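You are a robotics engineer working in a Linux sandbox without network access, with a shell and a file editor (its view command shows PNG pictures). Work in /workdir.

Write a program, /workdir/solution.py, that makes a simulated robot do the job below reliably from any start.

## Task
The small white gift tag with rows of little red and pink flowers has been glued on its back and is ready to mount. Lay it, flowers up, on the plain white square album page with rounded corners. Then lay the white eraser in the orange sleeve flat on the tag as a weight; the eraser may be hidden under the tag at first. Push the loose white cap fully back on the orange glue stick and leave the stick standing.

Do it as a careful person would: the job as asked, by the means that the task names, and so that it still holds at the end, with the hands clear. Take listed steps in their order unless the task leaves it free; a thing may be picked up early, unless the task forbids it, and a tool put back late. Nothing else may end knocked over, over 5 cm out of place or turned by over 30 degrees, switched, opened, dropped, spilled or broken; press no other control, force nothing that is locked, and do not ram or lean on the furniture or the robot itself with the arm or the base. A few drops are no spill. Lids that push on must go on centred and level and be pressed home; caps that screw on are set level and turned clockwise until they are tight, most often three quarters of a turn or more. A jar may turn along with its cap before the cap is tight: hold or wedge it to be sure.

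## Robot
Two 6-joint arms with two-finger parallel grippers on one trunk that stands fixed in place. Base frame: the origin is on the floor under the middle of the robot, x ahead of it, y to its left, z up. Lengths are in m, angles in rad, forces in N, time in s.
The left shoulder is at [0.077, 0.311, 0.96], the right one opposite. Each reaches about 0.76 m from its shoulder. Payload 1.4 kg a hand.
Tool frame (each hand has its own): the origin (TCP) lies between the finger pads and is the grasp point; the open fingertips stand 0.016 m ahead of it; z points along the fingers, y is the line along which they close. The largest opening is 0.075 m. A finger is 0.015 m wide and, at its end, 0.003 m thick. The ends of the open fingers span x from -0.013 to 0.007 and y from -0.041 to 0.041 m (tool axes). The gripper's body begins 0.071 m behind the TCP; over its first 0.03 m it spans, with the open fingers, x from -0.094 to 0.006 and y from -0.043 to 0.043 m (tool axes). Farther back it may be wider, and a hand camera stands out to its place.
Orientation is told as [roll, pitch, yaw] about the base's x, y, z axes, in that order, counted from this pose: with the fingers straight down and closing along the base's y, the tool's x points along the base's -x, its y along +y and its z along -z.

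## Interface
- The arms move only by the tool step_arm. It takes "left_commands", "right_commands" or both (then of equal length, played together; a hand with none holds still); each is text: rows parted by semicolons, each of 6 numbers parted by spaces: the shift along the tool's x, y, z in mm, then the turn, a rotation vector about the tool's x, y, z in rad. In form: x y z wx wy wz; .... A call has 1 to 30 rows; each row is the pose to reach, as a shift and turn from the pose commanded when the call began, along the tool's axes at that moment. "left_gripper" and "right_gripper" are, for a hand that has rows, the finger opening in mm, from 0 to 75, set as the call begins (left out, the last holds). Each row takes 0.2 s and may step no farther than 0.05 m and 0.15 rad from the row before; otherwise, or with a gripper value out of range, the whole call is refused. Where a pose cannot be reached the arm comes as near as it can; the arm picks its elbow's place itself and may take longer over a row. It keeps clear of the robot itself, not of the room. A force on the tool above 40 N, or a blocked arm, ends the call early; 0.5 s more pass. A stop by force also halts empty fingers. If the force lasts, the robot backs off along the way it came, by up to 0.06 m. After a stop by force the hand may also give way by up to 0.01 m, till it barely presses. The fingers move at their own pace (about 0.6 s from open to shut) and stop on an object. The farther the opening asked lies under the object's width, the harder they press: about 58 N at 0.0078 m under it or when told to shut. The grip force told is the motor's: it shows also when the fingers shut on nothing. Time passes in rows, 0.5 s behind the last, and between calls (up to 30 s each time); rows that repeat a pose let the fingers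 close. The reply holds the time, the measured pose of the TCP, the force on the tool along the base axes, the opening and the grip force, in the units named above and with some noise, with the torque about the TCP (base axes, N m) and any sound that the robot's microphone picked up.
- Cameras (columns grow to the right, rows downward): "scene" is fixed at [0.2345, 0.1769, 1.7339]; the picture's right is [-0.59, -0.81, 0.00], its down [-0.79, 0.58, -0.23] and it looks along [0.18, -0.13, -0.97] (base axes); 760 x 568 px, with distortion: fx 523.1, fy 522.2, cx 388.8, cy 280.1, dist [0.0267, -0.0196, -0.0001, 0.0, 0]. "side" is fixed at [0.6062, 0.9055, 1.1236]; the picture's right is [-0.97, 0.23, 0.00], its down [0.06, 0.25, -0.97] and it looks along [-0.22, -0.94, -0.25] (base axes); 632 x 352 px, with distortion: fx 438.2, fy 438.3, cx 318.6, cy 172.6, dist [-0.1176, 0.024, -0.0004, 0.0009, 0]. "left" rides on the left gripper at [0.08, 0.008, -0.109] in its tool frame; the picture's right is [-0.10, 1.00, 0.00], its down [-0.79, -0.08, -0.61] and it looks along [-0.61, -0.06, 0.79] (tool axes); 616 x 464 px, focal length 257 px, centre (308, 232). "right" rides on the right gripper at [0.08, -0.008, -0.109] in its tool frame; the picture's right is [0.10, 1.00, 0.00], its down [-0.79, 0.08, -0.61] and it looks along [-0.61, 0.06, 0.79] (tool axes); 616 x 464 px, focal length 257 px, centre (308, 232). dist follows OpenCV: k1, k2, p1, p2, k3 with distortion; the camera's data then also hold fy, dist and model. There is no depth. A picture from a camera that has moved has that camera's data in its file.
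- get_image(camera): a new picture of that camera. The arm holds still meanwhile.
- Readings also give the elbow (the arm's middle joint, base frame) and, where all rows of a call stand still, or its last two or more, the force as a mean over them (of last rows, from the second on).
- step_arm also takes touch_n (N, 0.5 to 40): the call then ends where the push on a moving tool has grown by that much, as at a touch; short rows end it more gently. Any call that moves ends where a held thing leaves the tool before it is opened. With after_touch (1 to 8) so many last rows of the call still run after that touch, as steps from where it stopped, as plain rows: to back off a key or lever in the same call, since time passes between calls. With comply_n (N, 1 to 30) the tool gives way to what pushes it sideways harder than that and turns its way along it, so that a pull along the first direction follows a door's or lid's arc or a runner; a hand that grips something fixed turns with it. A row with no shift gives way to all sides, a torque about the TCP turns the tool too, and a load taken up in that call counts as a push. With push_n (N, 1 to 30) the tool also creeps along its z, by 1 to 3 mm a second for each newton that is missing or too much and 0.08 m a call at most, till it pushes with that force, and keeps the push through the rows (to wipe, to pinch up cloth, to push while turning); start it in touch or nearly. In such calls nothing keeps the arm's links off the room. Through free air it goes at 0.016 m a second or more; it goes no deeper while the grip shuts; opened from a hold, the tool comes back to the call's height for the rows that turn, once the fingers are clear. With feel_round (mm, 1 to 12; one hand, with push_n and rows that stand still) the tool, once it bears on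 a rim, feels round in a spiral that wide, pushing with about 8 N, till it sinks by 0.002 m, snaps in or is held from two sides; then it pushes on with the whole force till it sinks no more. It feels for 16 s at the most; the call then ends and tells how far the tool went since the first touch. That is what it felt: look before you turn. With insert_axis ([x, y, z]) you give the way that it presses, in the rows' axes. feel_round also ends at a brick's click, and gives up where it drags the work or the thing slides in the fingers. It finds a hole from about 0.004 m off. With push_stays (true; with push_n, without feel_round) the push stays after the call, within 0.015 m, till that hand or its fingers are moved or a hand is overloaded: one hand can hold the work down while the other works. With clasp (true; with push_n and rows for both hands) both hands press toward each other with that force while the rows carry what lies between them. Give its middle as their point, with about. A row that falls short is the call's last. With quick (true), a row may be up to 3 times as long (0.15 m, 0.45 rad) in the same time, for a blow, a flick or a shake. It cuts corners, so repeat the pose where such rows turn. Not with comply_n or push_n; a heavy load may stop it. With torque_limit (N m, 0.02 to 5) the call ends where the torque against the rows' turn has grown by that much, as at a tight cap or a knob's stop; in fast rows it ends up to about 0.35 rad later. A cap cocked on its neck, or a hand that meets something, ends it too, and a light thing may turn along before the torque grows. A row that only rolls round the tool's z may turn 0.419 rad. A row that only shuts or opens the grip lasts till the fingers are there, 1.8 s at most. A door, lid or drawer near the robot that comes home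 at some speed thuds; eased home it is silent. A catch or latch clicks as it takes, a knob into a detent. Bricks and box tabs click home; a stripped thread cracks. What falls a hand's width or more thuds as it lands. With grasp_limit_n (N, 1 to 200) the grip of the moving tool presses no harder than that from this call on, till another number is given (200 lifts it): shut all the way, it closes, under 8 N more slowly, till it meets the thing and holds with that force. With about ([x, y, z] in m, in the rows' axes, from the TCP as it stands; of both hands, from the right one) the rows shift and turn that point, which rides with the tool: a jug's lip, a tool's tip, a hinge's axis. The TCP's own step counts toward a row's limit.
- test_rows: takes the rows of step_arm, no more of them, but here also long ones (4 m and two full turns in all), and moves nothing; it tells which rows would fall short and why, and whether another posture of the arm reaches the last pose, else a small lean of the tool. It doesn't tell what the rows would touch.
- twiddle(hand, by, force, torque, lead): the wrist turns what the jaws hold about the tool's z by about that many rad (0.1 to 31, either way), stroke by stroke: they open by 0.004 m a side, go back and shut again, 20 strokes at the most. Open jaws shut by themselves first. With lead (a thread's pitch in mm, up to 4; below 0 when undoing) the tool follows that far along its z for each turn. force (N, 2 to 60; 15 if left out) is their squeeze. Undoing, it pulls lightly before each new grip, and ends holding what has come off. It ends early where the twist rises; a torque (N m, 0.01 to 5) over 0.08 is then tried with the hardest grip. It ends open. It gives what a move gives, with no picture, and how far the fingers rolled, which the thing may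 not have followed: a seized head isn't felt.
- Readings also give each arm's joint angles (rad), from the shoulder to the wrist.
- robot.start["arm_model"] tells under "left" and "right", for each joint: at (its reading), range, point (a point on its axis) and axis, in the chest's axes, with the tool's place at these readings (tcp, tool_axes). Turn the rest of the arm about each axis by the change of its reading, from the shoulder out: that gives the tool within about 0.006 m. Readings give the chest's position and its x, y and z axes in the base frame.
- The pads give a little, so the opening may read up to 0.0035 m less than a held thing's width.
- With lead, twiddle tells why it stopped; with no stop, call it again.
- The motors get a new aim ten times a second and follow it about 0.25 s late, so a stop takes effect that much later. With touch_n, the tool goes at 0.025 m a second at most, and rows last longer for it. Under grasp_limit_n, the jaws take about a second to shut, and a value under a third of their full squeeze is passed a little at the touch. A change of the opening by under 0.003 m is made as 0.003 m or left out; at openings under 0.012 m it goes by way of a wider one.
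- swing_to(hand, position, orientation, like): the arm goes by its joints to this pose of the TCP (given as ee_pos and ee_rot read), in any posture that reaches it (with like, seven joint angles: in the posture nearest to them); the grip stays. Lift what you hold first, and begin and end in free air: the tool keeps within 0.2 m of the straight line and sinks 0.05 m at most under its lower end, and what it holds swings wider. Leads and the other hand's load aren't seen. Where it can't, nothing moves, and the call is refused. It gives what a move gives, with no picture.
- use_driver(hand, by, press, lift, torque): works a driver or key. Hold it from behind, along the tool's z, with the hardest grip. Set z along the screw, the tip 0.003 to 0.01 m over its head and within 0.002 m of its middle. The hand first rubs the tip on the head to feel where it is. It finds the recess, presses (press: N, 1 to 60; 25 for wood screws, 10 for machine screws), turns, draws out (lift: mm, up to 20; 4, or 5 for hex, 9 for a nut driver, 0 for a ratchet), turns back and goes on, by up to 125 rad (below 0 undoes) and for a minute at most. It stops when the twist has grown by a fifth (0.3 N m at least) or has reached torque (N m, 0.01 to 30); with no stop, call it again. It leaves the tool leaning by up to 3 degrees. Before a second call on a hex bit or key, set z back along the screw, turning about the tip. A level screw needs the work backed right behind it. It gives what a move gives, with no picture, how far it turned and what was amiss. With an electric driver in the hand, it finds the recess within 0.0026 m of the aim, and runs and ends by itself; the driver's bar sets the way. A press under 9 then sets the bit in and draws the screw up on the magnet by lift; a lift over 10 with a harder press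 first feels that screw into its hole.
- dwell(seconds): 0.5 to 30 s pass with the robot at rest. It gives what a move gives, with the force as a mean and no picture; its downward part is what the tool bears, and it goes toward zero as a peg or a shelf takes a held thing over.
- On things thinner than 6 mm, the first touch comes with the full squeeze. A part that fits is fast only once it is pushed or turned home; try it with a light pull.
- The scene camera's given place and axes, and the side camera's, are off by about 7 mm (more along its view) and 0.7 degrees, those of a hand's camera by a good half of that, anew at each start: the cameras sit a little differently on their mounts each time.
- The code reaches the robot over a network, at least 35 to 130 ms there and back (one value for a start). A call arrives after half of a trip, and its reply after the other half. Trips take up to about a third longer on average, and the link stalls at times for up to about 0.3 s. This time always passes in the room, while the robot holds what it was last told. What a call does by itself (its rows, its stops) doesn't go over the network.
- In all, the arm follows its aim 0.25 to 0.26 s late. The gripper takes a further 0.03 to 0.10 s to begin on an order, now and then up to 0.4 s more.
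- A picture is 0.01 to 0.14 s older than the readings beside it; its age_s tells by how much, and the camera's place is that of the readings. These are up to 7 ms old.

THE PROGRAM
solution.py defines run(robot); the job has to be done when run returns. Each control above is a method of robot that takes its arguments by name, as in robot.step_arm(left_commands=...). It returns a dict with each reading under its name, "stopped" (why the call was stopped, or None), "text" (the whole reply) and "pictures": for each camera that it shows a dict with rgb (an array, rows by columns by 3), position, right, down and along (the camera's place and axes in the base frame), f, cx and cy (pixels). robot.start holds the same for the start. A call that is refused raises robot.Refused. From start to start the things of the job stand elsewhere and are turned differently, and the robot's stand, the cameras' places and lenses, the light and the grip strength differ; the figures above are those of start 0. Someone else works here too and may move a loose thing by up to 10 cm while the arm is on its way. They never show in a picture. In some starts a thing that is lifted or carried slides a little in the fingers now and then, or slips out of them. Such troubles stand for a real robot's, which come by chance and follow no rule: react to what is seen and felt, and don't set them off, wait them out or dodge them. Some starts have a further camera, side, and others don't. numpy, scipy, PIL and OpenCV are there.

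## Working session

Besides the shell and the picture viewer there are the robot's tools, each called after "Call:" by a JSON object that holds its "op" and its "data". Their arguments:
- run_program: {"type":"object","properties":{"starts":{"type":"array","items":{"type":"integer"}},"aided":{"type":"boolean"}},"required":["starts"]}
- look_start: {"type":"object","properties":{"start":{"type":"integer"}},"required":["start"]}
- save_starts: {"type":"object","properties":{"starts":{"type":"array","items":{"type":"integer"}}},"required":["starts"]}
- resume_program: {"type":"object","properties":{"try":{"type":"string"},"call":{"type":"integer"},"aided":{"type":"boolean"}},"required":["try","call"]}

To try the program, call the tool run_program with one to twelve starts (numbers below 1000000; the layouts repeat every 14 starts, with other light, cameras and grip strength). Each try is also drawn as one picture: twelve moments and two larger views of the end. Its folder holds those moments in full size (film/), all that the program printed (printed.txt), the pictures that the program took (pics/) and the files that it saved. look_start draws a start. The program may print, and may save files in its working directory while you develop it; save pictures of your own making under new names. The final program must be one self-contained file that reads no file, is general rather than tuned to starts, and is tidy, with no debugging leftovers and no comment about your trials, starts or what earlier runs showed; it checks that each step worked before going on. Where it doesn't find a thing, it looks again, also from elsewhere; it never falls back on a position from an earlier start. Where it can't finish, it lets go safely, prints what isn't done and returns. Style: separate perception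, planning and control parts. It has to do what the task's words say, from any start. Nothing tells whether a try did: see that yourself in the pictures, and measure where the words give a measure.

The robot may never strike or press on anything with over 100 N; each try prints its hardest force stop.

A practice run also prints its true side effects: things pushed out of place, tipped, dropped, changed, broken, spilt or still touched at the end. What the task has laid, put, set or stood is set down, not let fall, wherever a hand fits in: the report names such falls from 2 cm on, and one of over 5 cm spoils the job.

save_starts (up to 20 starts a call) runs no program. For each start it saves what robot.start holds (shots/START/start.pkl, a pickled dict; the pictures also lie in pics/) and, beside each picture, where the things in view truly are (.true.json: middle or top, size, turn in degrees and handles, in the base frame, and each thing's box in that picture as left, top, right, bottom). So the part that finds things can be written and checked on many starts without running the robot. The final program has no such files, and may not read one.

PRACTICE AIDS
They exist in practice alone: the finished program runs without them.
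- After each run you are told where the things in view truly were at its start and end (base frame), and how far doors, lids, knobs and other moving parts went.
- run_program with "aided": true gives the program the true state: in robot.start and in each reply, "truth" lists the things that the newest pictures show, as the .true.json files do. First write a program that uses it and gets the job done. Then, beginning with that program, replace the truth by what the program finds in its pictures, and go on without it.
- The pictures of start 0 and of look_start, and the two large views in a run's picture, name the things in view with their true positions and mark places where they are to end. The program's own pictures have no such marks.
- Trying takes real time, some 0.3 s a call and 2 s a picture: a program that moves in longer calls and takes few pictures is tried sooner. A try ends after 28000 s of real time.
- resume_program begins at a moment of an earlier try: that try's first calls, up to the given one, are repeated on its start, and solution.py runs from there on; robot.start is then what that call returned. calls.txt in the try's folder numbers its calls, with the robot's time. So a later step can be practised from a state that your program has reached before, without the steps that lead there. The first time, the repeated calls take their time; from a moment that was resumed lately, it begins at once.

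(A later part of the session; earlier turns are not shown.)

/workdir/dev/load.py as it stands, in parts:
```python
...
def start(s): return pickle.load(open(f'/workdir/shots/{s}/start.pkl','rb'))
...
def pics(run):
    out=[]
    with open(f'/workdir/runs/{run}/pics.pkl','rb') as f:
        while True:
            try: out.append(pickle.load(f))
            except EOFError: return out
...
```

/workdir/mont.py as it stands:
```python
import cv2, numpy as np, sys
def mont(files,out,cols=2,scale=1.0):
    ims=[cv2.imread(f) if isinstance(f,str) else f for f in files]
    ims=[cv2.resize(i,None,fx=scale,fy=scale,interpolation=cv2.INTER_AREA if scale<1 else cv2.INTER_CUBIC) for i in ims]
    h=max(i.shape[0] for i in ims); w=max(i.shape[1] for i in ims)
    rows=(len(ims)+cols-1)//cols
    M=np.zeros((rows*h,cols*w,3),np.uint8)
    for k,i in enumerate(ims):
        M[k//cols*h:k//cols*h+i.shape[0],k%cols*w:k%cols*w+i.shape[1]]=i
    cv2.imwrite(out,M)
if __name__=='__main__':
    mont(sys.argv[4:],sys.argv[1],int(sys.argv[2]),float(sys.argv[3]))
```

```bash
cd /workdir; cat src/00_geometry.py src/10_vision.py
```

```text
"""Mount the floral tag on the album page, weigh it down with the eraser and cap the glue stick.

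Parts: geometry, perception (pictures to poses), planning (poses to hand poses), control (hand
poses to motion) and the job's steps. Poses are 4 x 4 matrices in the base frame; lengths are in m.
"""
from itertools import compress, product

import cv2
import numpy as np
from scipy import ndimage
from scipy.spatial.transform import Rotation

# ======================================================================================
# Geometry
# ======================================================================================

MM = 0.001
DEG = np.pi / 180
UP = np.array([0.0, 0.0, 1.0])
FINGERS_DOWN = np.diag([-1.0, 1.0, -1.0])


def unit(vector):
    vector = np.asarray(vector, float)
    return vector / np.maximum(np.linalg.norm(vector, axis=-1, keepdims=True), 1e-12)


def turn(rotation_vector):
    return cv2.Rodrigues(np.array(rotation_vector, float))[0]


def turn_of(rotation):
    return Rotation.from_matrix(rotation).as_rotvec()


def make_pose(position=(0, 0, 0), rotation=np.eye(3)):
    pose = np.eye(4)
    pose[:3, :3], pose[:3, 3] = rotation, position
    return pose


def inverse(pose):
    return make_pose(-pose[:3, :3].T @ pose[:3, 3], pose[:3, :3].T)


def apply(pose, points):
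    return np.asarray(points, float) @ pose[:3, :3].T + pose[:3, 3]


def shifted(pose, shift):
    return make_pose(pose[:3, 3] + shift, pose[:3, :3])


def nudged(pose, step):
    """The pose shifted by step[:3] and turned about its own origin by step[3:]."""
    return make_pose(pose[:3, 3] + step[:3], turn(step[3:]) @ pose[:3, :3])


def step_between(start, end):
    return np.r_[end[:3, 3] - start[:3, 3], turn_of(end[:3, :3] @ start[:3, :3].T)]


def axes_from(z_axis, y_hint):
    z = unit(z_axis)
    y = unit(y_hint - z * np.dot(y_hint, z))
    return np.column_stack([np.cross(y, z), y, z])


def heading(angle):
    return np.array([np.cos(angle), np.sin(angle), 0.0])


def bearing(vector):
    return np.arctan2(vector[1], vector[0])


def wrapped(angle, period=2 * np.pi):
    return (angle + period / 2) % period - period / 2


def flat_pose(position, yaw=0.0):
    return make_pose(position, turn(UP * yaw))


def yaw_of(pose):
    return bearing(pose[:3, 0])


def angle_between(first, second):
    return np.arccos(np.clip(np.dot(unit(first), unit(second)), -1, 1))


def level_distance(first, second):
    return np.hypot(*(np.asarray(first)[:2] - np.asarray(second)[:2]))


# ======================================================================================
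# Perception: cameras and outline fitting
# ======================================================================================

class View:
    """A picture together with its camera."""

    def __init__(self, picture, pose=None):
        self.rgb = picture["rgb"].astype(np.float32)
        self.pose = camera_pose(picture) if pose is None else pose
        self.focal = np.array([picture["f"], picture.get("fy", picture["f"])], float)
        self.centre = np.array([picture["cx"], picture["cy"]], float) - 0.5
        self.distortion = np.array(picture.get("dist", np.zeros(5)), float)
        self.hidden = np.zeros(self.rgb.shape[:2], bool)
        self._tones = {}

    def project(self, points):
        local = apply(inverse(self.pose), points)
        x, y = (local[..., i] / np.maximum(local[..., 2], 0.005) for i in (0, 1))
        k1, k2, p1, p2, k3 = self.distortion
        r2 = np.minimum(x * x + y * y, 1.5)
        radial = 1 + r2 * (k1 + r2 * (k2 + r2 * k3))
        bent = np.stack([x * radial + 2 * p1 * x * y + p2 * (r2 + 2 * x * x),
                         y * radial + p1 * (r2 + 2 * y * y) + 2 * p2 * x * y], -1)
        return bent * self.focal + self.centre

    def on_level(self, pixels, height):
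        """The points at this height that the pixels show."""
        plain = (np.asarray(pixels, float).reshape(-1, 1, 2) - self.centre) / self.focal
        plain = cv2.undistortPoints(plain, np.eye(3), self.distortion)[:, 0]
        rays = np.c_[plain, np.ones(len(plain))] @ self.pose[:3, :3].T
        eye = self.pose[:3, 3]
        return eye + rays * ((height - eye[2]) / np.minimum(rays[:, 2:], -1e-3))

    def shows(self, pixels, border=3):
        rows, columns = self.hidden.shape
        u, v = np.round(pixels[..., 0]).astype(int), np.round(pixels[..., 1]).astype(int)
        inside = (u >= border) & (u < columns - border) & (v >= border) & (v < rows - border)
        return inside & ~self.hidden[v.clip(0, rows - 1), u.clip(0, columns - 1)]

    def hide(self, points, margin=3):
        """Marks the convex hull of the points as covered by something else."""
        mask = np.zeros(self.hidden.shape, np.uint8)
        hull = cv2.convexHull(self.project(points).clip(-4000, 4000).round().astype(np.int32))
        cv2.fillConvexPoly(mask, hull, 1)
        self.hidden |= cv2.dilate(mask, np.ones((2 * margin + 1,) * 2, np.uint8)) > 0

    def tone(self, name):
        """The picture as channels in which the inside of an outline stands out."""
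        if name not in self._tones:
            red, green, blue = cv2.split(self.rgb)
            grey = (red + green + blue) / 3
            self._tones[name] = {"light": lambda: grey[..., None],
                                 "dark": lambda: -grey[..., None],
                                 "red": lambda: red[..., None],
                                 "not blue": lambda: -blue[..., None],
                                 "orange": lambda: (0.6 * red + 0.4 * green - blue)[..., None],
                                 "any": lambda: self.rgb / np.sqrt(3)}[name]()
        return self._tones[name]

    def colours(self, points):
        return sample(self.rgb, self.project(points))


def camera_pose(picture):
    return make_pose(picture["position"], axes_from(picture["along"], np.array(picture["down"])))


def sample(image, pixels):
    """Interpolated values of an image (rows, columns, channels) at an array of pixels."""
    where = [pixels[..., 1], pixels[..., 0]]
    return np.stack([ndimage.map_coordinates(image[..., c], where, order=1, mode="nearest")
                     for c in range(image.shape[2])], -1)


class Outline:
    """Points on a thing's visible edges, in its own frame, with the edges' directions."""

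    def __init__(self):
        self.points, self.tangents, self.outwards = (np.zeros((0, 3)) for _ in range(3))
        self.tones = np.zeros(0, "U8")

    def add(self, points, tangents, outwards, tone):
        self.points = np.vstack([self.points, points])
        self.tangents = np.vstack([self.tangents, np.broadcast_to(unit(tangents), points.shape)])
        self.outwards = np.vstack([self.outwards, np.broadcast_to(unit(outwards), points.shape)])
        self.tones = np.r_[self.tones, [tone] * len(points)]
        return self

    def line(self, start, end, outward, count, tone):
        start, end = np.array(start, float), np.array(end, float)
        shares = (np.arange(count)[:, None] + 1) / (count + 1)
        return self.add(start + shares * (end - start), end - start, outward, tone)

    def arc(self, radius, height, angles, outward, tone):
        """A part of a circle round the z axis; outward None means away from the axis."""
        spokes = np.c_[np.cos(angles), np.sin(angles), np.zeros(len(angles))]
        return self.add(radius * spokes + height * UP, np.cross(UP, spokes),
                        spokes if outward is None else outward, tone)

    def seen(self, view, pose):
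        """Places in the base frame, pixels and outward normals in the picture."""
        places = apply(pose, self.points)
        pixels = view.project(places)
        along = unit(view.project(apply(pose, self.points + 1e-4 * self.tangents)) - pixels)
        out = view.project(apply(pose, self.points + 1e-4 * self.outwards)) - pixels
        normals = along[:, ::-1] * [1, -1]
        return places, pixels, normals * np.where((normals * out).sum(1) < 0, -1, 1)[:, None]


def find_edges(view, pixels, normals, tones, reach):
    """Offset along each normal to the strongest edge within reach, and that edge's strength."""
    steps = np.arange(-reach - 2.5, reach + 2.6, 0.5)
    offsets, strengths = np.zeros(len(pixels)), np.zeros(len(pixels))
    for tone in set(tones):
        chosen = tones == tone
        normal = normals[chosen][:, None, None]
        across = np.array([-1.0, 0.0, 1.0])[None, None, :, None] * normal[..., ::-1] * [1, -1]
        grid = pixels[chosen][:, None, None] + steps[None, :, None, None] * normal + across
        profile = sample(view.tone(tone), grid).mean(2)
        slope = -2 * ndimage.gaussian_filter1d(profile, 1.4, axis=1, order=1)
        slope = np.linalg.norm(slope, axis=2) if tone == "any" else slope[..., 0]
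        peaks = (slope >= np.roll(slope, 1, 1)) & (slope >= np.roll(slope, -1, 1))
        favoured = peaks * np.sqrt(np.maximum(slope, 0)) * np.exp(-0.5 * (steps / reach) ** 2)
        best = favoured[:, 5:-5].argmax(1) + 5
        rows = np.arange(len(best))
        before, peak, after = (slope[rows, best + k] for k in (-1, 0, 1))
        vertex = (before - after) / np.minimum(before - 2 * peak + after, -1e-6)
        offsets[chosen] = steps[best] + 0.25 * vertex.clip(-1, 1)
        strengths[chosen] = peak * peaks[rows, best]
    return offsets, strengths


class Sighting:
    """A fitted pose; support is the share of the visible outline that lies on edges."""

    def __init__(self, pose, support, visible, spread):
        self.pose, self.support, self.visible, self.spread = pose, support, visible, spread
        self.position, self.up = pose[:3, 3], pose[:3, 2]


def fit_outline(view, shape, guess, doubt, reaches=(6, 4, 3, 2, 2, 2), prior=None):
    """Moves the shape from the guess onto the picture's edges.

    doubt holds the standard deviations of the prior pose: three shifts, three turns.
    """
    pose = guess
    prior = guess if prior is None else prior
    stiffness = np.diag(1 / np.square(doubt))
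    for reach in reaches:
        outline = shape.outline(apply(inverse(pose), view.pose[:3, 3]))
        places, pixels, normals = outline.seen(view, pose)
        visible = view.shows(pixels)
        offsets, strengths = find_edges(view, pixels, normals, outline.tones, reach)
        edges = pixels + offsets[:, None] * normals
        trust = visible * np.clip(strengths / FIRM_EDGE, 0, 1) ** 2
        scatter = 0.3 if reach <= 2 else reach / 4
        for _ in range(3):
            places = apply(pose, outline.points)
            pixels = view.project(places)
            misses = ((edges - pixels) * normals).sum(1)
            pull = np.stack([((view.project(places + 1e-5 * axis) - pixels) * normals).sum(1)
                             for axis in np.eye(3)], 1) / 1e-5
            jacobian = np.c_[pull, np.cross(places - pose[:3, 3], pull)]
            weights = trust / (1 + (misses / (1.5 * scatter)) ** 2) / scatter ** 2
            hessian = jacobian.T @ (jacobian * weights[:, None]) + stiffness
            force = jacobian.T @ (weights * misses) + stiffness @ step_between(pose, prior)
            pose = nudged(pose, np.linalg.solve(hessian, force))
    on_edge = visible & (np.abs(misses) < 0.8) & (strengths > FAINT_EDGE)
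    sighting = Sighting(pose, on_edge.sum() / max(visible.sum(), 1), visible.mean(),
                        np.sqrt(np.diag(np.linalg.inv(hessian))))
    sighting.misses, sighting.outline, sighting.trust = misses, outline, trust  # DEV
    return sighting


def search_outline(view, shape, guess, radius, count=3):
    """The guess moved across the line of sight to the best matches within radius pixels."""
    outline = shape.outline(apply(inverse(guess), view.pose[:3, 3]))
    _, pixels, normals = outline.seen(view, guess)
    size = 2 * radius + 1
    score, seen = np.zeros((size, size), np.float32), np.zeros((size, size), np.float32)
    pad = radius + size
    shown = np.pad(~view.hidden, pad).astype(np.float32)
    for tone in set(outline.tones):
        smooth = ndimage.gaussian_filter(view.tone(tone), (1.5, 1.5, 0))
        slopes = [np.pad(np.gradient(smooth, axis=a), ((pad, pad), (pad, pad), (0, 0)))
                  for a in (1, 0)]
        chosen = outline.tones == tone
        for (u, v), normal in zip(np.round(pixels[chosen]).astype(int) + size, normals[chosen]):
            if not (0 <= u <= shown.shape[1] - size and 0 <= v <= shown.shape[0] - size):
                continue
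            window = np.s_[v:v + size, u:u + size]
            across, down = slopes[0][window], slopes[1][window]
            rise = -(across * normal[0] + down * normal[1])
            rise = np.linalg.norm(rise, axis=2) if tone == "any" else rise[..., 0]
            total = np.sqrt((across ** 2 + down ** 2).sum(2))
            score += shown[window] * rise * np.abs(rise) / (total ** 2 + FAINT_EDGE ** 2)
            seen += shown[window]
    score /= np.maximum(seen, 0.7 * len(pixels))
    depth = apply(inverse(view.pose), guess[:3, 3])[2]
    matches = []
    for _ in range(count):
        v, u = np.unravel_index(score.argmax(), score.shape)
        slide = view.pose[:3, :2] @ (np.array([u - radius, v - radius]) / view.focal * depth)
        matches.append(shifted(guess, slide))
        cv2.circle(score, (int(u), int(v)), 6, -1.0, -1)
    return matches


FAINT_EDGE, FIRM_EDGE = 2.0, 5.0    # grey levels per pixel
```

```bash
cd /workdir; cat src/20_shapes.py src/40_kinematics.py
```

```text
# ======================================================================================
# Perception: the shapes of the things and of the fingers
# ======================================================================================

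TABLE = 0.76    # height of the table top


class Card:
    """A flat sheet round its origin, given by the straight stretches of its edge."""

    def __init__(self, stretches, tone):
        self.edge = Outline()
        self.corners = np.array([[*point, 0.0] for pair in stretches for point in pair]) * MM
        for start, end in zip(self.corners[::2], self.corners[1::2]):
            count = max(3, round(np.linalg.norm(end - start) / (3 * MM)))
            self.edge.line(start, end, np.cross(end - start, UP), count, tone)

    def outline(self, eye):
        return self.edge


def closed(corners):
    return list(zip(corners, corners[1:] + corners[:1]))


# The tag's x axis points from its edge with the two clipped corners to its plain long edge.
TAG_HALF_WIDTH = 25 * MM
TAG = Card(closed([(25, -34), (25, 34), (-14, 34), (-25, 25), (-25, -25), (-14, -34)]), "red")
PAGE = Card([((40, -33), (40, 33)), ((35, 38), (-35, 38)),
             ((-40, 33), (-40, -33)), ((-35, -38), (35, -38))], "light")


class Blocks:
    """Boxes in a row along x, each (from, to, tone), that stand on their origin's plane."""

    def __init__(self, width, height, blocks):
        self.width, self.height, self.blocks = width * MM, height * MM, blocks

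    def outline(self, eye):
        outline, axes = Outline(), np.eye(3)
        for start, end, tone in self.blocks:
            middle = np.array([(start + end) / 2 * MM, 0, self.height / 2])
            half = np.array([(end - start) * MM, self.width, self.height]) / 2
            faces = [(k, side * axes[k]) for k in range(3) for side in (1, -1)]
            facing = [normal @ (eye - middle) > half[k] for k, normal in faces]
            for (i, front), (j, back) in product(compress(faces, facing),
                                                 compress(faces, np.logical_not(facing))):
                if i != j and (tone == "orange" or back[0] < 1):
                    centre, along = middle + (front + back) * half, np.cross(front, back) * half
                    count = max(2, round(np.linalg.norm(along) / (1.3 * MM)))
                    outline.line(centre - along, centre + along, front + back, count, tone)
        return outline


# The eraser's x axis points from its bare end to its sleeve.
SLEEVE = Blocks(22, 12, [(-9, 29, "orange")])
ERASER = Blocks(22, 12, [(-9, 29, "orange"), (-31, -9, "light")])


class Turned:
    """A round thing that stands on its origin; measures in mm.

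    A wall runs from one (radius, height) to another and has a tone. A rim has a (radius, height),
    the side of it that shows, the way out of the thing (1 is up) and a tone.
    """

    def __init__(self, walls, rims):
        self.walls, self.rims = walls, rims

    def outline(self, eye):
        outline, toward, distance = Outline(), bearing(eye), np.hypot(*eye[:2]) / MM
        for low, high, tone in self.walls:
            graze = np.arccos(min(low[0] / distance, 0.95))
            for spoke in (heading(toward - graze), heading(toward + graze)):
                ends = [(radius * spoke + height * UP) * MM for radius, height in (low, high)]
                outline.line(*ends, spoke, round((high[1] - low[1]) / 2), tone)
        for (radius, height), side, outward, tone in self.rims:
            angles = toward + (np.pi if side == "far" else 0) + np.linspace(-1.15, 1.15, 15)
            outline.arc(radius * MM, height * MM, angles, outward * UP, tone)
        return outline


CAP_HEIGHT, NECK_TOP, SHOULDER = 33.5 * MM, 75.6 * MM, 62.1 * MM
CAP = Turned([((13.15, 1), (12.9, 31), "light")],
             [((13.1, 0), "near", -1, "light"), ((12.5, 33), "far", 1, "light")])
STICK = Turned([((13.7, 0), (13.7, 8), "light"), ((12.8, 11), (12.8, 59), "any"),
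                ((11.4, 69), (11.4, 75), "any")],
               [((13.7, 0), "near", -1, "light"), ((13, 8.9), "near", -1, "not blue"),
                ((12.8, 62.1), "near", 1, "not blue"), ((11.5, 75.6), "near", -1, "light"),
                ((11.5, 75.6), "far", 1, "any")])

FINGERTIP = 15.5 * MM
# One finger's edge as the hand camera sees it: along the pad, round the tip, back along the
# outside. Tool axes, with y counted outward from the pad.
FINGER_EDGE = MM * np.array([[-36.9, 0, -27.7], [-7.2, 0, 15.0], [5.2, 0, 15.2], [5.8, 2.6, 15.6],
                             [6.0, 7.4, -11.8], [6.2, 20.8, -44.4]])


class Fingers:
    def __init__(self, opening):
        self.edge, self.hulls = Outline(), []
        for side in (1, -1):
            corners = (FINGER_EDGE + [0, opening / 2, 0]) * [1, side, 1]
            outwards = [(0, -side, 0), (0, -side, 0), (0, 0, 1), (0, side, 0), (0, side, 0)]
            for k, count in enumerate((10, 3, 2, 7, 10)):
                self.edge.line(corners[k], corners[k + 1], outwards[k], count, "dark")
            root = MM * np.array([[6, 0, -66], [6, 29, -64], [-65, 0, -64], [-65, 18, -64]])
            root = (root + [0, opening / 2, 0]) * [1, side, 1]
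            self.hulls += [corners[:5], np.vstack([corners[[0, 4, 5]], root])]
        self.hulls.append(MM * np.array([[x, y, z] for x in (7, -94) for y in (-50, 50)
                                         for z in (-62, -120)]))

    def outline(self, eye):
        return self.edge


def nominal_mount(side):
    """The pose of a hand's camera in its tool frame, by the robot's data sheet."""
    sign = 1 if side == "left" else -1
    along, right = [-0.6092, -0.0597 * sign, 0.7908], [-0.0975 * sign, 0.9952, 0]
    return make_pose([0.08, 0.008 * sign, -0.109], axes_from(along, np.cross(along, right)))


def fit_mount(picture, side, opening):
    """The camera's real pose in the tool frame, from how it sees the open fingers."""
    view, fingers = View(picture, nominal_mount(side)), Fingers(opening)
    doubt = np.r_[[4 * MM] * 3, [0.2 * DEG] * 3]
    fits = [fit_outline(view, fingers, guess, doubt, (8, 6, 4, 3, 2, 2), np.eye(4))
            for guess in search_outline(view, fingers, np.eye(4), 22)]
    best = max(fits, key=lambda fit: fit.support)
    return inverse(best.pose) @ view.pose, best.support


# ======================================================================================
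# Planning: the arm's kinematics
# ======================================================================================

class Kinematics:
    """Forward and inverse kinematics of one arm over its six moving joints."""

    def __init__(self, start, side):
        model = start["arm_model"][side]
        limits = np.array(model["range"])
        self.moving = limits[:, 1] > limits[:, 0]
        self.low, self.high = limits[self.moving].T
        self.rest = np.array(model["at"])[self.moving]
        chest = make_pose(start["chest position"], np.array(start["chest axes"]).T)
        self.points = apply(chest, np.array(model["point"])[self.moving])
        self.axes = unit(np.array(model["axis"])[self.moving] @ chest[:3, :3].T)
        tool_axes = Rotation.from_matrix(np.array(model["tool_axes"]).T).as_matrix()
        self.tool = chest @ make_pose(model["tcp"], tool_axes)
        self.base = self.points[0]

    def chain(self, joints):
        """The tool's pose, and a point and the axis of each joint."""
        motion, points, axes = np.eye(4), [], []
        for point, axis, angle in zip(self.points, self.axes, joints - self.rest):
            points.append(apply(motion, point))
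            axes.append(motion[:3, :3] @ axis)
            rotation = turn(axis * angle)
            motion = motion @ make_pose(point - rotation @ point, rotation)
        return motion @ self.tool, np.array(points), np.array(axes)

    def forward(self, joints):
        return self.chain(joints)[0]

    def jacobian(self, joints):
        tool, points, axes = self.chain(joints)
        return tool, np.c_[np.cross(axes, tool[:3, 3] - points), axes].T

    def solve(self, goal, near):
        """The joint angles near the given ones that come closest to the goal, and their miss."""
        joints, weights = np.array(near, float), np.array([1, 1, 1, 0.3, 0.3, 0.3])
        for _ in range(40):
            tool, jacobian = self.jacobian(joints)
            miss, jacobian = step_between(tool, goal) * weights, jacobian * weights[:, None]
            step = np.linalg.solve(jacobian.T @ jacobian + 1e-4 * np.eye(6), jacobian.T @ miss)
            step *= min(1.0, 0.4 / max(np.abs(step).max(), 1e-9))
            moved = np.clip(joints + step, self.low, self.high)
            if np.abs(moved - joints).max() < 2e-5:
                break
            joints = moved
        return joints, np.linalg.norm(miss)

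    def margin(self, joints):
        """How far the joints are from their limits and the elbow from being stretched out."""
        return min((joints - self.low).min(), (self.high - joints).min(), (joints[2] - 0.45) / 2)
```

```bash
cd /workdir; cat src/60_control.py dev/hooks.py dev/common.py dev/e14.py
```

```text
# ======================================================================================
# Control
# ======================================================================================

class Trouble(Exception):
    """A step could not be carried out as planned."""


class Arm:
    """One arm with its gripper and camera. It leads each joint by that joint's friction."""

    def __init__(self, robot, side):
        self.robot, self.side = robot, side
        self.kinematics = Kinematics(robot.start, side)
        self.lean, self.rise = np.eye(3), 0.0
        self.read(robot.start)
        self.aim, self.aim_known = self.reading, False
        self.mount, self.mount_support = fit_mount(robot.start["pictures"][side], side, self.opening)

    def read(self, reply):
        def reading(name):
            return np.array(reply[f"{self.side}_{name}"], float)

        rotation = Rotation.from_euler("xyz", reading("ee_rot")).as_matrix() @ FINGERS_DOWN
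        self.reading = make_pose(reading("ee_pos"), rotation)
        near = reading("joint angles")[self.kinematics.moving]
        self.joints = self.kinematics.solve(self.reading, near)[0]
        self.opening, self.force = float(reading("width")), reading("force")
        self.stopped = reply["stopped"]
        record(self, reply)  # DEV

    @property
    def pose(self):
        """The tool's pose: its reading, corrected by what the camera has shown."""
        return make_pose(self.reading[:3, 3] + self.rise * UP, self.lean @ self.reading[:3, :3])

    def as_read(self, pose):
        return make_pose(pose[:3, 3] - self.rise * UP, self.lean.T @ pose[:3, :3])

    def level_by(self, seen, height):
        """Corrects the readings by a thing known to stand upright at this height; gives its pose."""
        relative = inverse(self.pose) @ seen
        self.lean = turn(np.cross(seen[:3, 2], UP)) @ self.lean
        self.rise += height - (self.pose @ relative)[2, 3]
        return self.pose @ relative

    def joints_for(self, pose, near=None):
        return self.kinematics.solve(self.as_read(pose), self.joints if near is None else near)

    def look(self):
        picture = self.robot.get_image(camera=self.side)["pictures"][self.side]
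        view = View(picture, self.pose @ self.mount)
        keep(view, picture, self)  # DEV
        for hull in Fingers(self.opening).hulls:
            view.hide(apply(self.pose, hull), 2)
        return view

    def friction(self):
        """How far each joint trails its aim; the shoulder's share grows with its load."""
        wrist = self.kinematics.chain(self.joints)[1][3]
        reach = level_distance(wrist, self.kinematics.base)
        return np.array([3.0, 4 + 27 * reach, 8.0, 5.5, 6.0, 4.5]) * 1e-3

    def play(self, poses, opening=None, **options):
        """Commands these poses, one to a row."""
        path, last = [], self.aim
        for pose in poses:
            step = step_between(last, pose)
            parts = int(max(np.linalg.norm(step[:3]) / 0.045, np.linalg.norm(step[3:]) / 0.14)) + 1
            path += [nudged(last, step * (k + 1) / parts) for k in range(parts)]
            last = pose
        if opening is not None:
            options[f"{self.side}_gripper"] = float(np.clip(opening / MM, 0, 75))
        for first in range(0, len(path), 30):
            rows = [step_between(np.eye(4), inverse(self.aim) @ pose) for pose in path[first:first + 30]]
            text = "; ".join("%.3f %.3f %.3f %.6f %.6f %.6f" % (*row[:3] / MM, *row[3:]) for row in rows)
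            self.aim = path[first + len(rows) - 1]
            self.read(self.robot.step_arm(**{f"{self.side}_commands": text}, **options))
            if self.stopped:
                self.aim, self.aim_known = self.reading, False
                return

    def follow(self, poses, hold=0, **options):
        """Leads the tool through these poses."""
        friction, joints, aims = self.friction(), self.joints, []
        lead = np.zeros(6)
        for pose in poses:
            following = self.joints_for(pose, joints)[0]
            lead = np.clip(lead + (following - joints) / 0.002 * friction, -friction, friction)
            joints = following
            aims.append(self.kinematics.forward(joints + lead))
        self.play(aims + aims[-1:] * hold, **options)

    def move(self, goal, pace=0.015, **options):
        """Goes straight to the goal, by pace metres a row."""
        step = step_between(self.pose, goal)
        rows = int(max(np.linalg.norm(step[:3]) / pace, np.linalg.norm(step[3:]) / 0.09)) + 1
        self.follow([nudged(self.pose, step * (k + 1) / rows) for k in range(rows)], **options)

    def settle(self, goal, tolerance, point=(0, 0, 0), tries=8):
        """Corrects until the tool's point lies within the tolerance (level, upward) of the goal."""
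        for _ in range(tries):
            miss = apply(goal, point) - apply(self.pose, point)
            if np.hypot(*miss[:2]) <= tolerance[0] and abs(miss[2]) <= tolerance[1]:
                return True
            self.move(goal)
        return False

    def swing(self, joints):
        """Goes through free air by the joints; afterwards the commanded pose is known exactly."""
        goal = self.kinematics.forward(joints)
        like = np.zeros(len(self.kinematics.moving))
        like[self.kinematics.moving] = joints
        angles = Rotation.from_matrix(goal[:3, :3] @ FINGERS_DOWN).as_euler("xyz")
        self.aim, self.aim_known = goal, True
        self.read(self.robot.swing_to(hand=self.side, position=goal[:3, 3].tolist(),
                                      orientation=angles.tolist(), like=like.tolist()))
        if self.stopped:
            self.aim, self.aim_known = self.reading, False

    def grip(self, opening, rows=2, **options):
        self.play([self.aim] * rows, opening, **options)


import pickle as _pickle
np.set_printoptions(precision=2, suppress=True, linewidth=170)
_PICS, _MOVES = [], []
def say(*a):
    with open("dev.txt", "a") as f: print(*a, file=f)
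def record(arm, reply):
    if hasattr(arm, "aim"):
        _MOVES.append((arm.side, reply["t"], arm.aim, arm.pose, arm.joints, arm.force, arm.opening))
        say("   ", arm.side[0], "t %.1f" % reply["t"], "p", (arm.pose[:3, 3] / MM).round(1), "lag", (step_between(arm.reading, arm.aim)[:3] / MM).round(1),
            "F", arm.force, "w %.1f" % (arm.opening / MM), "g", reply[arm.side + "_grip_force"], reply["stopped"] or "", reply.get("sound", ""))
        extra = [l for l in reply["text"].splitlines() if not l.startswith(("left", "right", "chest", "t:"))]
        if extra: say("    TEXT", extra)
def keep(view, picture, arm=None):
    k = len(_PICS); _PICS.append(1)
    say("    PIC", k, arm.side if arm else "scene")
    with open("pics.pkl", "ab") as f:
        _pickle.dump(dict(picture=picture, pose=view.pose, side=arm and arm.side, tool=arm and arm.pose, joints=arm and arm.joints, opening=arm and arm.opening, mount=arm and arm.mount), f)
def truth(r): return {t["name"]: t for t in r["truth"]}
def peek(robot, cam, names=None):
    r = robot.get_image(camera=cam); keep(View(r["pictures"][cam]), r["pictures"][cam])
    for n, t in truth(r).items():
        if names and n in names: say("    TRUE", n, t["centre"], t.get("size"), t.get("yaw"), t.get("tilt"), t.get("foot_top_z"))
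    return truth(r)
def hand_axes(yaw, dip, roll):
    z = np.cos(dip) * heading(yaw) - np.sin(dip) * UP
    return turn(z * roll) @ axes_from(z, heading(yaw + np.pi / 2))
def find(A,shape,guess,radius=50,doubt=np.r_[[.015]*3,[4*DEG]*3]):
    v=A.look()
    f=max((fit_outline(v,shape,g,doubt) for g in search_outline(v,shape,guess,radius)),key=lambda f:f.support)
    say('  fit sup %.2f vis %.2f'%(f.support,f.visible),'d',step_between(guess,f.pose)[:3]/MM,step_between(guess,f.pose)[3:]/DEG)
    return f
def tip_pose(tip,R,opening,s=0):
    return make_pose(tip-R@[0,-opening/2,FINGERTIP-s],R)
def go(A,P):
    q,e=A.joints_for(P); say('swing miss %.4f'%e,'margin %.2f'%A.kinematics.margin(q)); A.swing(q); A.grip(None,1)
def res(*a):
    say('RES',*a)
    with open('res.txt','a') as f: print(*a,file=f)
def layout(T):
    X=[(.501,-.004),(.464,-.014),(.594,.105),(.531,.076),(.586,-.077),(.452,.008),(.531,-.038),(.446,.028),(.571,.095),(.499,.016),(.482,-.049),(.523,.034),(.674,-.007),(.559,.062)]
    return int(np.argmin([level_distance(x,T['album page']['centre']) for x in X]))
def pick_tag(L,tag):
    W=14*MM; DIP=31*DEG
    L.grip(W,1)
    go(L,make_pose(tag[:3,3]+[-.05,0,.08],hand_axes(0,45*DEG,90*DEG)))
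    tag=L.level_by(find(L,TAG,tag).pose,.7724)
    def at(x,z,w=W): return tip_pose(apply(tag,[x*MM,0,0])*[1,1,0]+(TABLE+z*MM)*UP,hand_axes(yaw_of(tag),DIP,90*DEG),w)
    L.move(at(-40,25),hold=1); tag=L.level_by(find(L,TAG,tag,20).pose,.7724)
    L.settle(at(-34,4.5),(1.5*MM,1*MM)); tag=L.level_by(find(L,TAG,tag,20).pose,.7724)
    L.settle(at(-34,4.5),(1.5*MM,1*MM))
    L.move(at(-15,4.5),pace=.004)
    L.move(at(-15,10),pace=.003)
    L.move(shifted(L.pose,8*MM*UP),pace=.003,opening=0,hold=2,grasp_limit_n=10)
    L.move(shifted(L.pose,25*MM*UP),pace=.006,hold=1)
    return tag
ROUND=np.r_[[.015]*3,4*DEG,4*DEG,1e-3]; UPR=np.r_[[.01]*3,.4*DEG,.4*DEG,1e-3]
def cyl(pose,r,h): return apply(pose,[r*heading(a)+z*UP for a in np.arange(16)*np.pi/8 for z in (0,h)])
def fit(v,shape,guess,radius,doubt):
    return max((fit_outline(v,shape,g,doubt,prior=guess) for g in search_outline(v,shape,guess,radius)),key=lambda f:f.support)
def run(robot):
    T=truth(robot.start); foot=lambda n:flat_pose([*T[n]['centre'][:2],TABLE])
    cap,stick=foot('glue stick cap'),foot('glue stick')
    R=Arm(robot,'right'); L=Arm(robot,'left'); K=R.kinematics; N=['glue stick cap','glue stick']
    b=bearing(stick[:3,3]-K.base); bc=bearing(cap[:3,3]-K.base)
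    for dip in range(75,40,-5):
        q,e=R.joints_for(make_pose(stick[:3,3]+.145*UP,hand_axes(b,dip*DEG,0)))
        if e<1e-4 and K.margin(q)>.3: break
    res('dip',dip)
    go(L,make_pose([.3,.45,1.0],FINGERS_DOWN))
    go(R,make_pose(stick[:3,3]+.125*UP,hand_axes(b,dip*DEG,0)))
    stick=R.level_by(find(R,STICK,stick,50,ROUND).pose,TABLE)
    Rc=hand_axes(bc,dip*DEG,0)
    R.move(make_pose(cap[:3,3]+.13*UP,Rc)); R.move(make_pose(cap[:3,3]+.065*UP,Rc),hold=1,opening=.05)
    cap=find(R,CAP,cap,40,UPR).pose
    R.settle(make_pose(cap[:3,3]+.030*UP,Rc),(1*MM,2*MM)); cap=find(R,CAP,cap,10,UPR).pose
    R.grip(0,6,grasp_limit_n=20); held=inverse(R.pose)@find(R,CAP,cap,10,UPR).pose
    R.move(shifted(R.pose,.11*UP),hold=1)
    def over(z,dx=0,dy=0): return flat_pose(stick[:3,3]+(NECK_TOP+z*MM)*UP+dx*MM*heading(b)+dy*MM*heading(b+np.pi/2),b-bc)@inverse(held)
    A=turn(-b*UP); off=lambda:(A@((R.pose@held)[:3,3]-apply(stick,NECK_TOP*UP))/MM).round(1)
    def high():
        nonlocal stick,held
        R.move(over(30),pace=.008,hold=1)
        v=R.look(); c=fit_outline(v,CAP,R.pose@held,np.r_[[.001]*3,1*DEG,1*DEG,1e-3],(3,2,2)); v.hide(cyl(c.pose,.0135,CAP_HEIGHT),2)
        s=fit(v,STICK,stick,15,UPR); d=A@(s.position-stick[:3,3])/MM; stick=flat_pose(s.position)
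        res('  high stick moved',d.round(1),'slip',(A@(c.position-(R.pose@held)[:3,3])/MM).round(1),'sup %.2f %.2f'%(s.support,c.support))
        return s.support>.7
    high()
    point=held[:3,3]
    def low(tag):
        v=R.look(); v.hide(cyl(R.pose@held,.0135,CAP_HEIGHT),2)
        s=fit_outline(v,STICK,stick,np.r_[.002,.002,.0003,1*DEG,1*DEG,1e-3],(4,3,2,2))
        t=peek(robot,'scene',N); c=t.get('glue stick cap'); st=t.get('glue stick')
        res(tag,off(),'Fz',R.force[2],'lag',(step_between(R.reading,R.aim)[2]/MM).round(1),'neck moved',(A@(apply(s.pose,NECK_TOP*UP)-apply(stick,NECK_TOP*UP))/MM).round(1),'true',c and (c['centre'][2],c['tilt']),st and st['tilt'])
    for dx,dy in ((0,3),(3,0),(0,-2),(-2,0),(0,1),(1,0),(0,0)):
        R.move(over(5,dx,dy),pace=.005); R.settle(over(4,dx,dy),(.8*MM,1.5*MM),point); res('hover',dx,dy,off())
        R.move(over(-6,dx,dy),pace=.002,hold=1); low('   down')
        if dx or dy:
            R.move(shifted(R.pose,.012*UP),pace=.004)
            if not high(): return
    for z in (-12,-16,-20,-25,-30,-36,-42):
        R.move(over(z),pace=.002,hold=1); low('press %d'%z)
    R.move(R.pose,hold=1); R.grip(.05,4); R.move(shifted(R.pose,.04*UP),hold=1); R.look(); peek(robot,'scene',N)
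```

```bash
cd /workdir; ls runs | tail -8; for d in runs/020*; do ls $d; done | head -30; for f in $(find runs/020* -name res.txt); do echo $f; cat $f; done; cat dev/load.py dev/show.py
```

```text
017_start0
018_start1
018_start10
018_start3
019_start1
019_start3
020_start1
020_start3
calls.txt
dev.txt
film
film.png
pics
pics.pkl
printed.txt
res.txt
solution.py
calls.txt
dev.txt
film
film.png
pics
pics.pkl
printed.txt
res.txt
solution.py
runs/020_start1/res.txt
dip 75
  high stick moved [-0.9 -2.1  0.7] slip [-0.5 -0.1  0.2] sup 0.87 0.91
hover 0 3 [0.5 2.9 4.5]
   down [ 2.3  1.4 -1.4] Fz 7.7 lag -12.5 neck moved [ 2.2 -0.3 -0.3] true (0.852, 1) 2
  high stick moved [0.6 0.4 0.3] slip [-0.5 -0.1  0.2] sup 0.87 0.94
hover 3 0 [3.6 0.3 3.5]
   down [ 3.5  0.5 -1.6] Fz 6.3 lag -12.4 neck moved [-0.2  0.4  0. ] true (0.853, 1) 0
  high stick moved [ 0.1 -0.4 -0.2] slip [-0.5 -0.1  0.2] sup 0.88 0.91
hover 0 -2 [ 0.5 -2.   3.9]
   down [ 0.4 -2.  -1.3] Fz 4.7 lag -12.6 neck moved [ 0.6  0.7 -0.1] true (0.853, 1) 1
  high stick moved [-0.4  1.6  0.6] slip [-0.5 -0.1  0.2] sup 0.93 0.88
hover -2 0 [-1.6 -0.2  4.6]
   down [ 1.3  0.4 -2. ] Fz 5.3 lag -11.8 neck moved [ 4.5 -0.4 -0.3] true (0.853, 1) 4
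  high stick moved [-0.  -0.1 -0.6] slip [-0.5 -0.1  0.2] sup 0.91 0.88
hover 0 1 [0.4 0.6 3.3]
   down [ 2.1  0.3 -1.4] Fz 4.4 lag -12.5 neck moved [ 2.8  0.1 -0. ] true (0.853, 1) 2
  high stick moved [ 0.4 -1.   0.3] slip [-0.4 -0.1  0.1] sup 0.90 0.91
hover 1 0 [0.9 0.8 4.4]
   down [ 2.   0.4 -5. ] Fz 1.8 lag -8.9 neck moved [1.  0.3 0.1] true (0.849, 1) 1
  high stick moved [ 21.8   4.8 -14.3] slip [-0.5 -0.1  0.3] sup 0.62 0.74
runs/020_start3/res.txt
dip 65
  high stick moved [ 0.  -0.4  0.2] slip [-0.6  0.   0.2] sup 0.96 0.85
hover 0 3 [0.6 3.4 3. ]
   down [3.2 3.  0.2] Fz 5.0 lag -16.4 neck moved [ 2.   1.7 -0.5] true (0.853, 0) 1
  high stick moved [-0.   0.1  0.3] slip [-0.5  0.   0.1] sup 0.97 0.75
hover 3 0 [ 2.6 -0.6  3.2]
   down [5.7 0.6 0.4] Fz 5.9 lag -16.7 neck moved [ 3.6  1.3 -0.6] true (0.853, 0) 2
  high stick moved [0.4 0.5 0.2] slip [-0.3  0.  -0.2] sup 0.99 0.80
hover 0 -2 [ 0.7 -2.7  4. ]
   down [ 3.7 -0.6  0.2] Fz 5.2 lag -16.5 neck moved [ 3.4  1.3 -0.6] true (0.853, 0) 3
  high stick moved [0.  1.6 0.2] slip [-1.7 -0.1  0.3] sup 0.96 0.88
hover -2 0 [-2.8 -0.   4. ]
   down [ 2.   0.2 -0.1] Fz 3.7 lag -16.0 neck moved [ 0.5 -0.1 -1.1] true (0.853, 3) 4
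  high stick moved [-0.3  0.9 -0.9] slip [-1.8 -0.1  0.4] sup 0.98 0.88
hover 0 1 [-0.2  1.2  3. ]
   down [ 6.9 -0.3  0.7] Fz 3.8 lag -16.9 neck moved [ 1.8 -1.8 -0.9] true (0.853, 2) 6
  high stick moved [ 0.4 -0.8  0.9] slip [-1.5 -0.1  0. ] sup 0.95 0.83
hover 1 0 [0.4 0.  3.2]
   down [ 4.7 -0.3 -0.3] Fz 3.3 lag -16.0 neck moved [ 3.7 -0.8 -0.6] true (0.853, 3) 3
  high stick moved [ 0.2 -1.1 -0.2] slip [-2.3 -0.1  0.2] sup 0.97 0.88
hover 0 0 [-1.3  0.6  0.7]
   down [ 6.6 -0.8 -0.1] Fz 3.1 lag -16.2 neck moved [ 3.7 -1.1 -1. ] true (0.853, 5) 6
press -12 [13.7  2.1 -0.3] Fz 2.3 lag -22.0 neck moved [-0.2  0.7 -0.4] true (0.853, 3) 11
press -16 [16.6 -0.3 -1.3] Fz 2.9 lag -25.6 neck moved [ 0.1 -0.7 -0.8] true (0.852, 2) 12
press -20 [  7.    0.4 -11.2] Fz 3.5 lag -19.7 neck moved [ 0.9  0.  -1.1] true (0.843, 4) 4
press -25 [  9.3  -0.  -11.2] Fz 5.9 lag -24.2 neck moved [ 2.7 -0.3 -1.1] true (0.843, 4) 6
press -30 [ 11.6  -0.2 -11.4] Fz 8.5 lag -29.0 neck moved [ 4.2 -0.6 -1.2] true (0.843, 4) 7
press -36 [ 18.9  -1.  -12.1] Fz 6.7 lag -34.0 neck moved [ 3.8 -0.7 -1. ] true (0.843, 8) 11
press -42 [ 22.9   0.9 -12.6] Fz 7.7 lag -40.2 neck moved [ 0.   0.4 -0.9] true (0.842, 11) 13
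import glob,pickle,json,os,sys
_src=''.join(open(f).read() for f in sorted(glob.glob('/workdir/src/[0-9]*.py')))
exec(compile(_src,'all','exec'))
np.set_printoptions(precision=2,suppress=True,linewidth=170)
def start(s): return pickle.load(open(f'/workdir/shots/{s}/start.pkl','rb'))
def true_things(s):
    th={}
    for f in glob.glob(f'/workdir/shots/{s}/pics/*.true.json'):
        for t in json.load(open(f))['things']: th[t['name']]=t
    return th
def draw(view,items,scale=3,pad=25,box=None):
    im=cv2.resize(view.rgb.astype('uint8')[...,::-1],None,fx=scale,fy=scale,interpolation=cv2.INTER_CUBIC); allp=[]
    for k,(shape,pose) in enumerate(items):
        o=shape.outline(apply(inverse(pose),view.pose[:3,3])); _,px,n=o.seen(view,pose); allp.append(px)
        for p,ok in zip(px,view.shows(px)): cv2.circle(im,tuple(np.round((p+.5)*scale-.5).astype(int).clip(-9999,9999).tolist()),1,[(0,255,0),(255,255,0),(255,0,255),(0,255,255)][k%4] if ok else (0,0,255),-1)
    if box is None:
        a=np.vstack(allp); box=np.r_[a.min(0)-pad,a.max(0)+pad]
    b=(np.array(box).clip(0,None)*scale).astype(int)
    return im[b[1]:b[3],b[0]:b[2]]
sys.path.insert(0,'/workdir')
from mont import mont
def record(*a): pass
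def keep(*a): pass
def say(*a): pass
def pics(run):
    out=[]
    with open(f'/workdir/runs/{run}/pics.pkl','rb') as f:
        while True:
            try: out.append(pickle.load(f))
            except EOFError: return out
def view_of(p):
    v=View(p['picture'],p['pose'])
    if p['side']:
        for hull in Fingers(p['opening']).hulls: v.hide(apply(p['tool'],hull),2)
    return v
from load import *
run=sys.argv[1]; P=pics(run); ks=[int(a) for a in sys.argv[3:]] or [k for k,p in enumerate(P) if p['side']]
sc=float(sys.argv[2]); ims=[]
for k in ks:
    im=P[k]['picture']['rgb'][...,::-1].copy()
    if P[k]['side']: im=im[70:400,110:510].copy()
    cv2.putText(im,str(k),(5,20),0,.7,(0,255,0),2); ims.append(im)
mont(ims,'v/a.png',max(1,min(len(ims),int(1300/(400*sc)))),sc)
```

```bash
cd /workdir; python3 - <<'E'
import json,glob,pickle
import numpy as np
f=sorted(glob.glob('shots/0/pics/*scene*.true.json'))[0]
d=json.load(open(f))
for t in (d if isinstance(d,list) else d.get('things',d)):
    if 'glue' in t['name'] or 'eraser' in t['name']: print(t)
s=pickle.load(open('shots/0/start.pkl','rb'))
print(s['arm_model']['right'])
E
```

```text
{'name': 'eraser', 'centre': [0.55, 0.26, 0.766], 'size': [0.062, 0.022, 0.012], 'yaw': -90.0, 'tilt': 0, 'foot_top_z': [0.76, 0.772]}
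{'name': 'glue stick', 'centre': [0.564, -0.086, 0.803], 'size': [0.026, 0.026, 0.067], 'yaw': 30.0, 'tilt': 0, 'foot_top_z': [0.769, 0.836], 'box': [392, 159, 406, 186]}
{'name': 'glue stick cap', 'centre': [0.49, -0.15, 0.777], 'size': [0.026, 0.026, 0.034], 'yaw': -90.0, 'tilt': 0, 'foot_top_z': [0.76, 0.793], 'box': [440, 180, 456, 199]}
{'name': 'glue core', 'centre': [0.564, -0.086, 0.823], 'moves': 'slides', 'axis': [0.0, 0.0, 1.0], 'now': -0.0, 'shut_open': [0.0, 0.012], 'box': [395, 160, 404, 170]}
{'name': 'glue stick knob', 'centre': [0.564, -0.086, 0.764], 'handles': [[0.564, -0.086, 0.764]], 'moves': 'turns', 'axis': [0.0, 0.0, 1.0], 'pivot': [0.564, -0.086, 0.76], 'now': -0.0, 'shut_open': [0.0, 720.0], 'box': [391, 180, 405, 188]}
{'at': [0.51382, 0.22096, 0.0, 1.53013, 1.38719, 1.56556, 0.51016], 'range': [[-2.58309, 3.01942], [-1.53589, 2.05949], [0.0, 0.0], [0.03491, 3.05433], [-1.53589, 1.53589], [0.03491, 3.10669], [-2.05949, 2.05949]], 'point': [[0.06, -0.3, -0.0409], [0.0774, -0.2901, 0.0], [0.0774, -0.2901, 0.0], [0.1278, -0.2617, 0.2576], [0.3471, -0.138, 0.2727], [0.3817, -0.1185, 0.1988], [0.3473, -0.1376, 0.1634]], 'axis': [[0.0, 0.0, 1.0], [-0.4915, 0.8709, 0.0], [0.0, 0.0, 0.0], [-0.4915, 0.8709, 0.0], [-0.4915, 0.8709, 0.0], [-0.8709, -0.4915, -0.0034], [0.0004, 0.0062, -1.0]], 'slides': [False, False, False, False, False, False, False], 'tcp': [0.3033, -0.137, 0.0324], 'tool_axes': [[-1.0, -0.0037, -0.0004], [-0.0037, 1.0, 0.0062], [0.0004, 0.0062, -1.0]]}
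```

```bash
cd /workdir; cat > dev/t9.py <<'E'
from load import *
ims=[]
for run,ks in (('020_start1',None),('020_start3',None)):
    P=pics(run); ks=[k for k,p in enumerate(P) if p['side']]
    print(ks)
    for k in (ks[4],ks[5],ks[9],ks[13],ks[15]):
        im=P[k]['picture']['rgb'][...,::-1].copy()[200:440,240:360].copy()
        cv2.putText(im,str(k),(2,12),0,.4,(0,255,0),1); ims.append(im)
mont(ims,'v/a.png',5,2.4)
E
cd dev; python3 t9.py 2>&1 | tail -3; ls ../v v 2>/dev/null | head; cat ../mont.py
```

```text
[0, 1, 2, 3, 4, 5, 7, 8, 10, 11, 13, 14, 16, 17, 19, 20, 22]
[0, 1, 2, 3, 4, 5, 7, 8, 10, 11, 13, 14, 16, 17, 19, 20, 22, 23, 25, 27, 29, 31, 33, 35, 37, 39]
../v:
a.png
c.png
m1.png
m2.png
m3.png
p.png
import cv2, numpy as np, sys
def mont(files,out,cols=2,scale=1.0):
    ims=[cv2.imread(f) if isinstance(f,str) else f for f in files]
    ims=[cv2.resize(i,None,fx=scale,fy=scale,interpolation=cv2.INTER_AREA if scale<1 else cv2.INTER_CUBIC) for i in ims]
    h=max(i.shape[0] for i in ims); w=max(i.shape[1] for i in ims)
    rows=(len(ims)+cols-1)//cols
    M=np.zeros((rows*h,cols*w,3),np.uint8)
    for k,i in enumerate(ims):
        M[k//cols*h:k//cols*h+i.shape[0],k%cols*w:k%cols*w+i.shape[1]]=i
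    cv2.imwrite(out,M)
if __name__=='__main__':
    mont(sys.argv[4:],sys.argv[1],int(sys.argv[2]),float(sys.argv[3]))
```

```bash
cd /workdir; sed -i 's/\[200:440,240:360\]/[170:410,255:375]/' dev/t9.py; PYTHONPATH=dev python3 dev/t9.py >/dev/null
```

```text
Traceback (most recent call last):
  File "/workdir/dev/t9.py", line 1, in <module>
    from load import *
  File "/workdir/dev/load.py", line 3, in <module>
    exec(compile(_src,'all','exec'))
    ~~~~^^^^^^^^^^^^^^^^^^^^^^^^^^^^
  File "all", line 8, in <module>
    for f in glob.glob(f'/workdir/shots/{s}/pics/*.true.json'):
    ^^^^^^
ModuleNotFoundError: No module named 'cv2'
```

View /workdir/v/a.png

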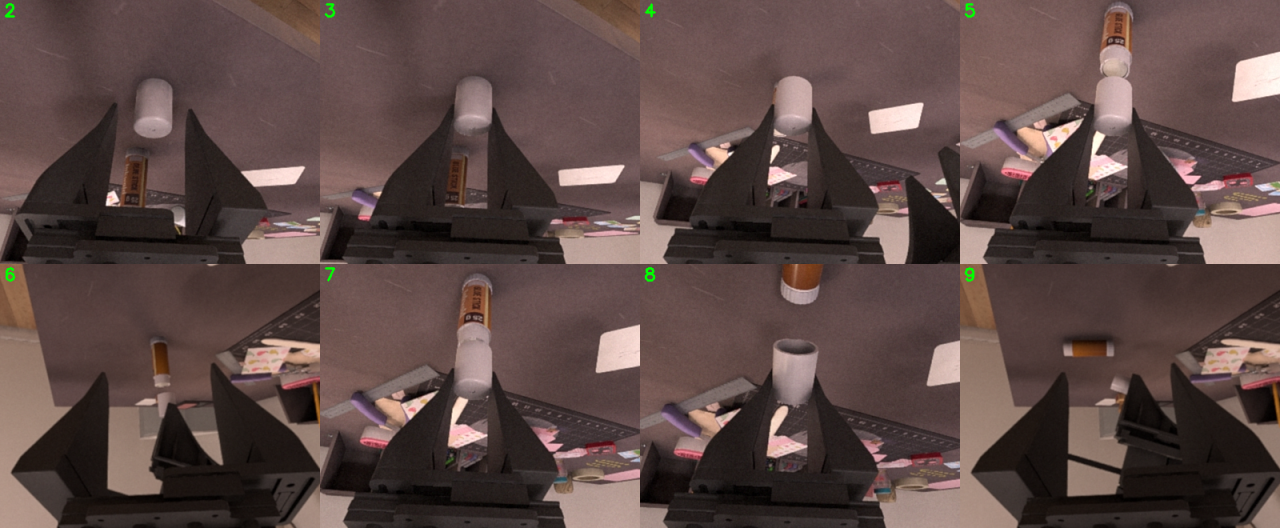

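```bash
cd /workdir; sed -i 's/\[170:410,255:375\]/[55:255,250:370]/' dev/t9.py; python3 dev/t9.py >/dev/null
```

```text
(no output)
```

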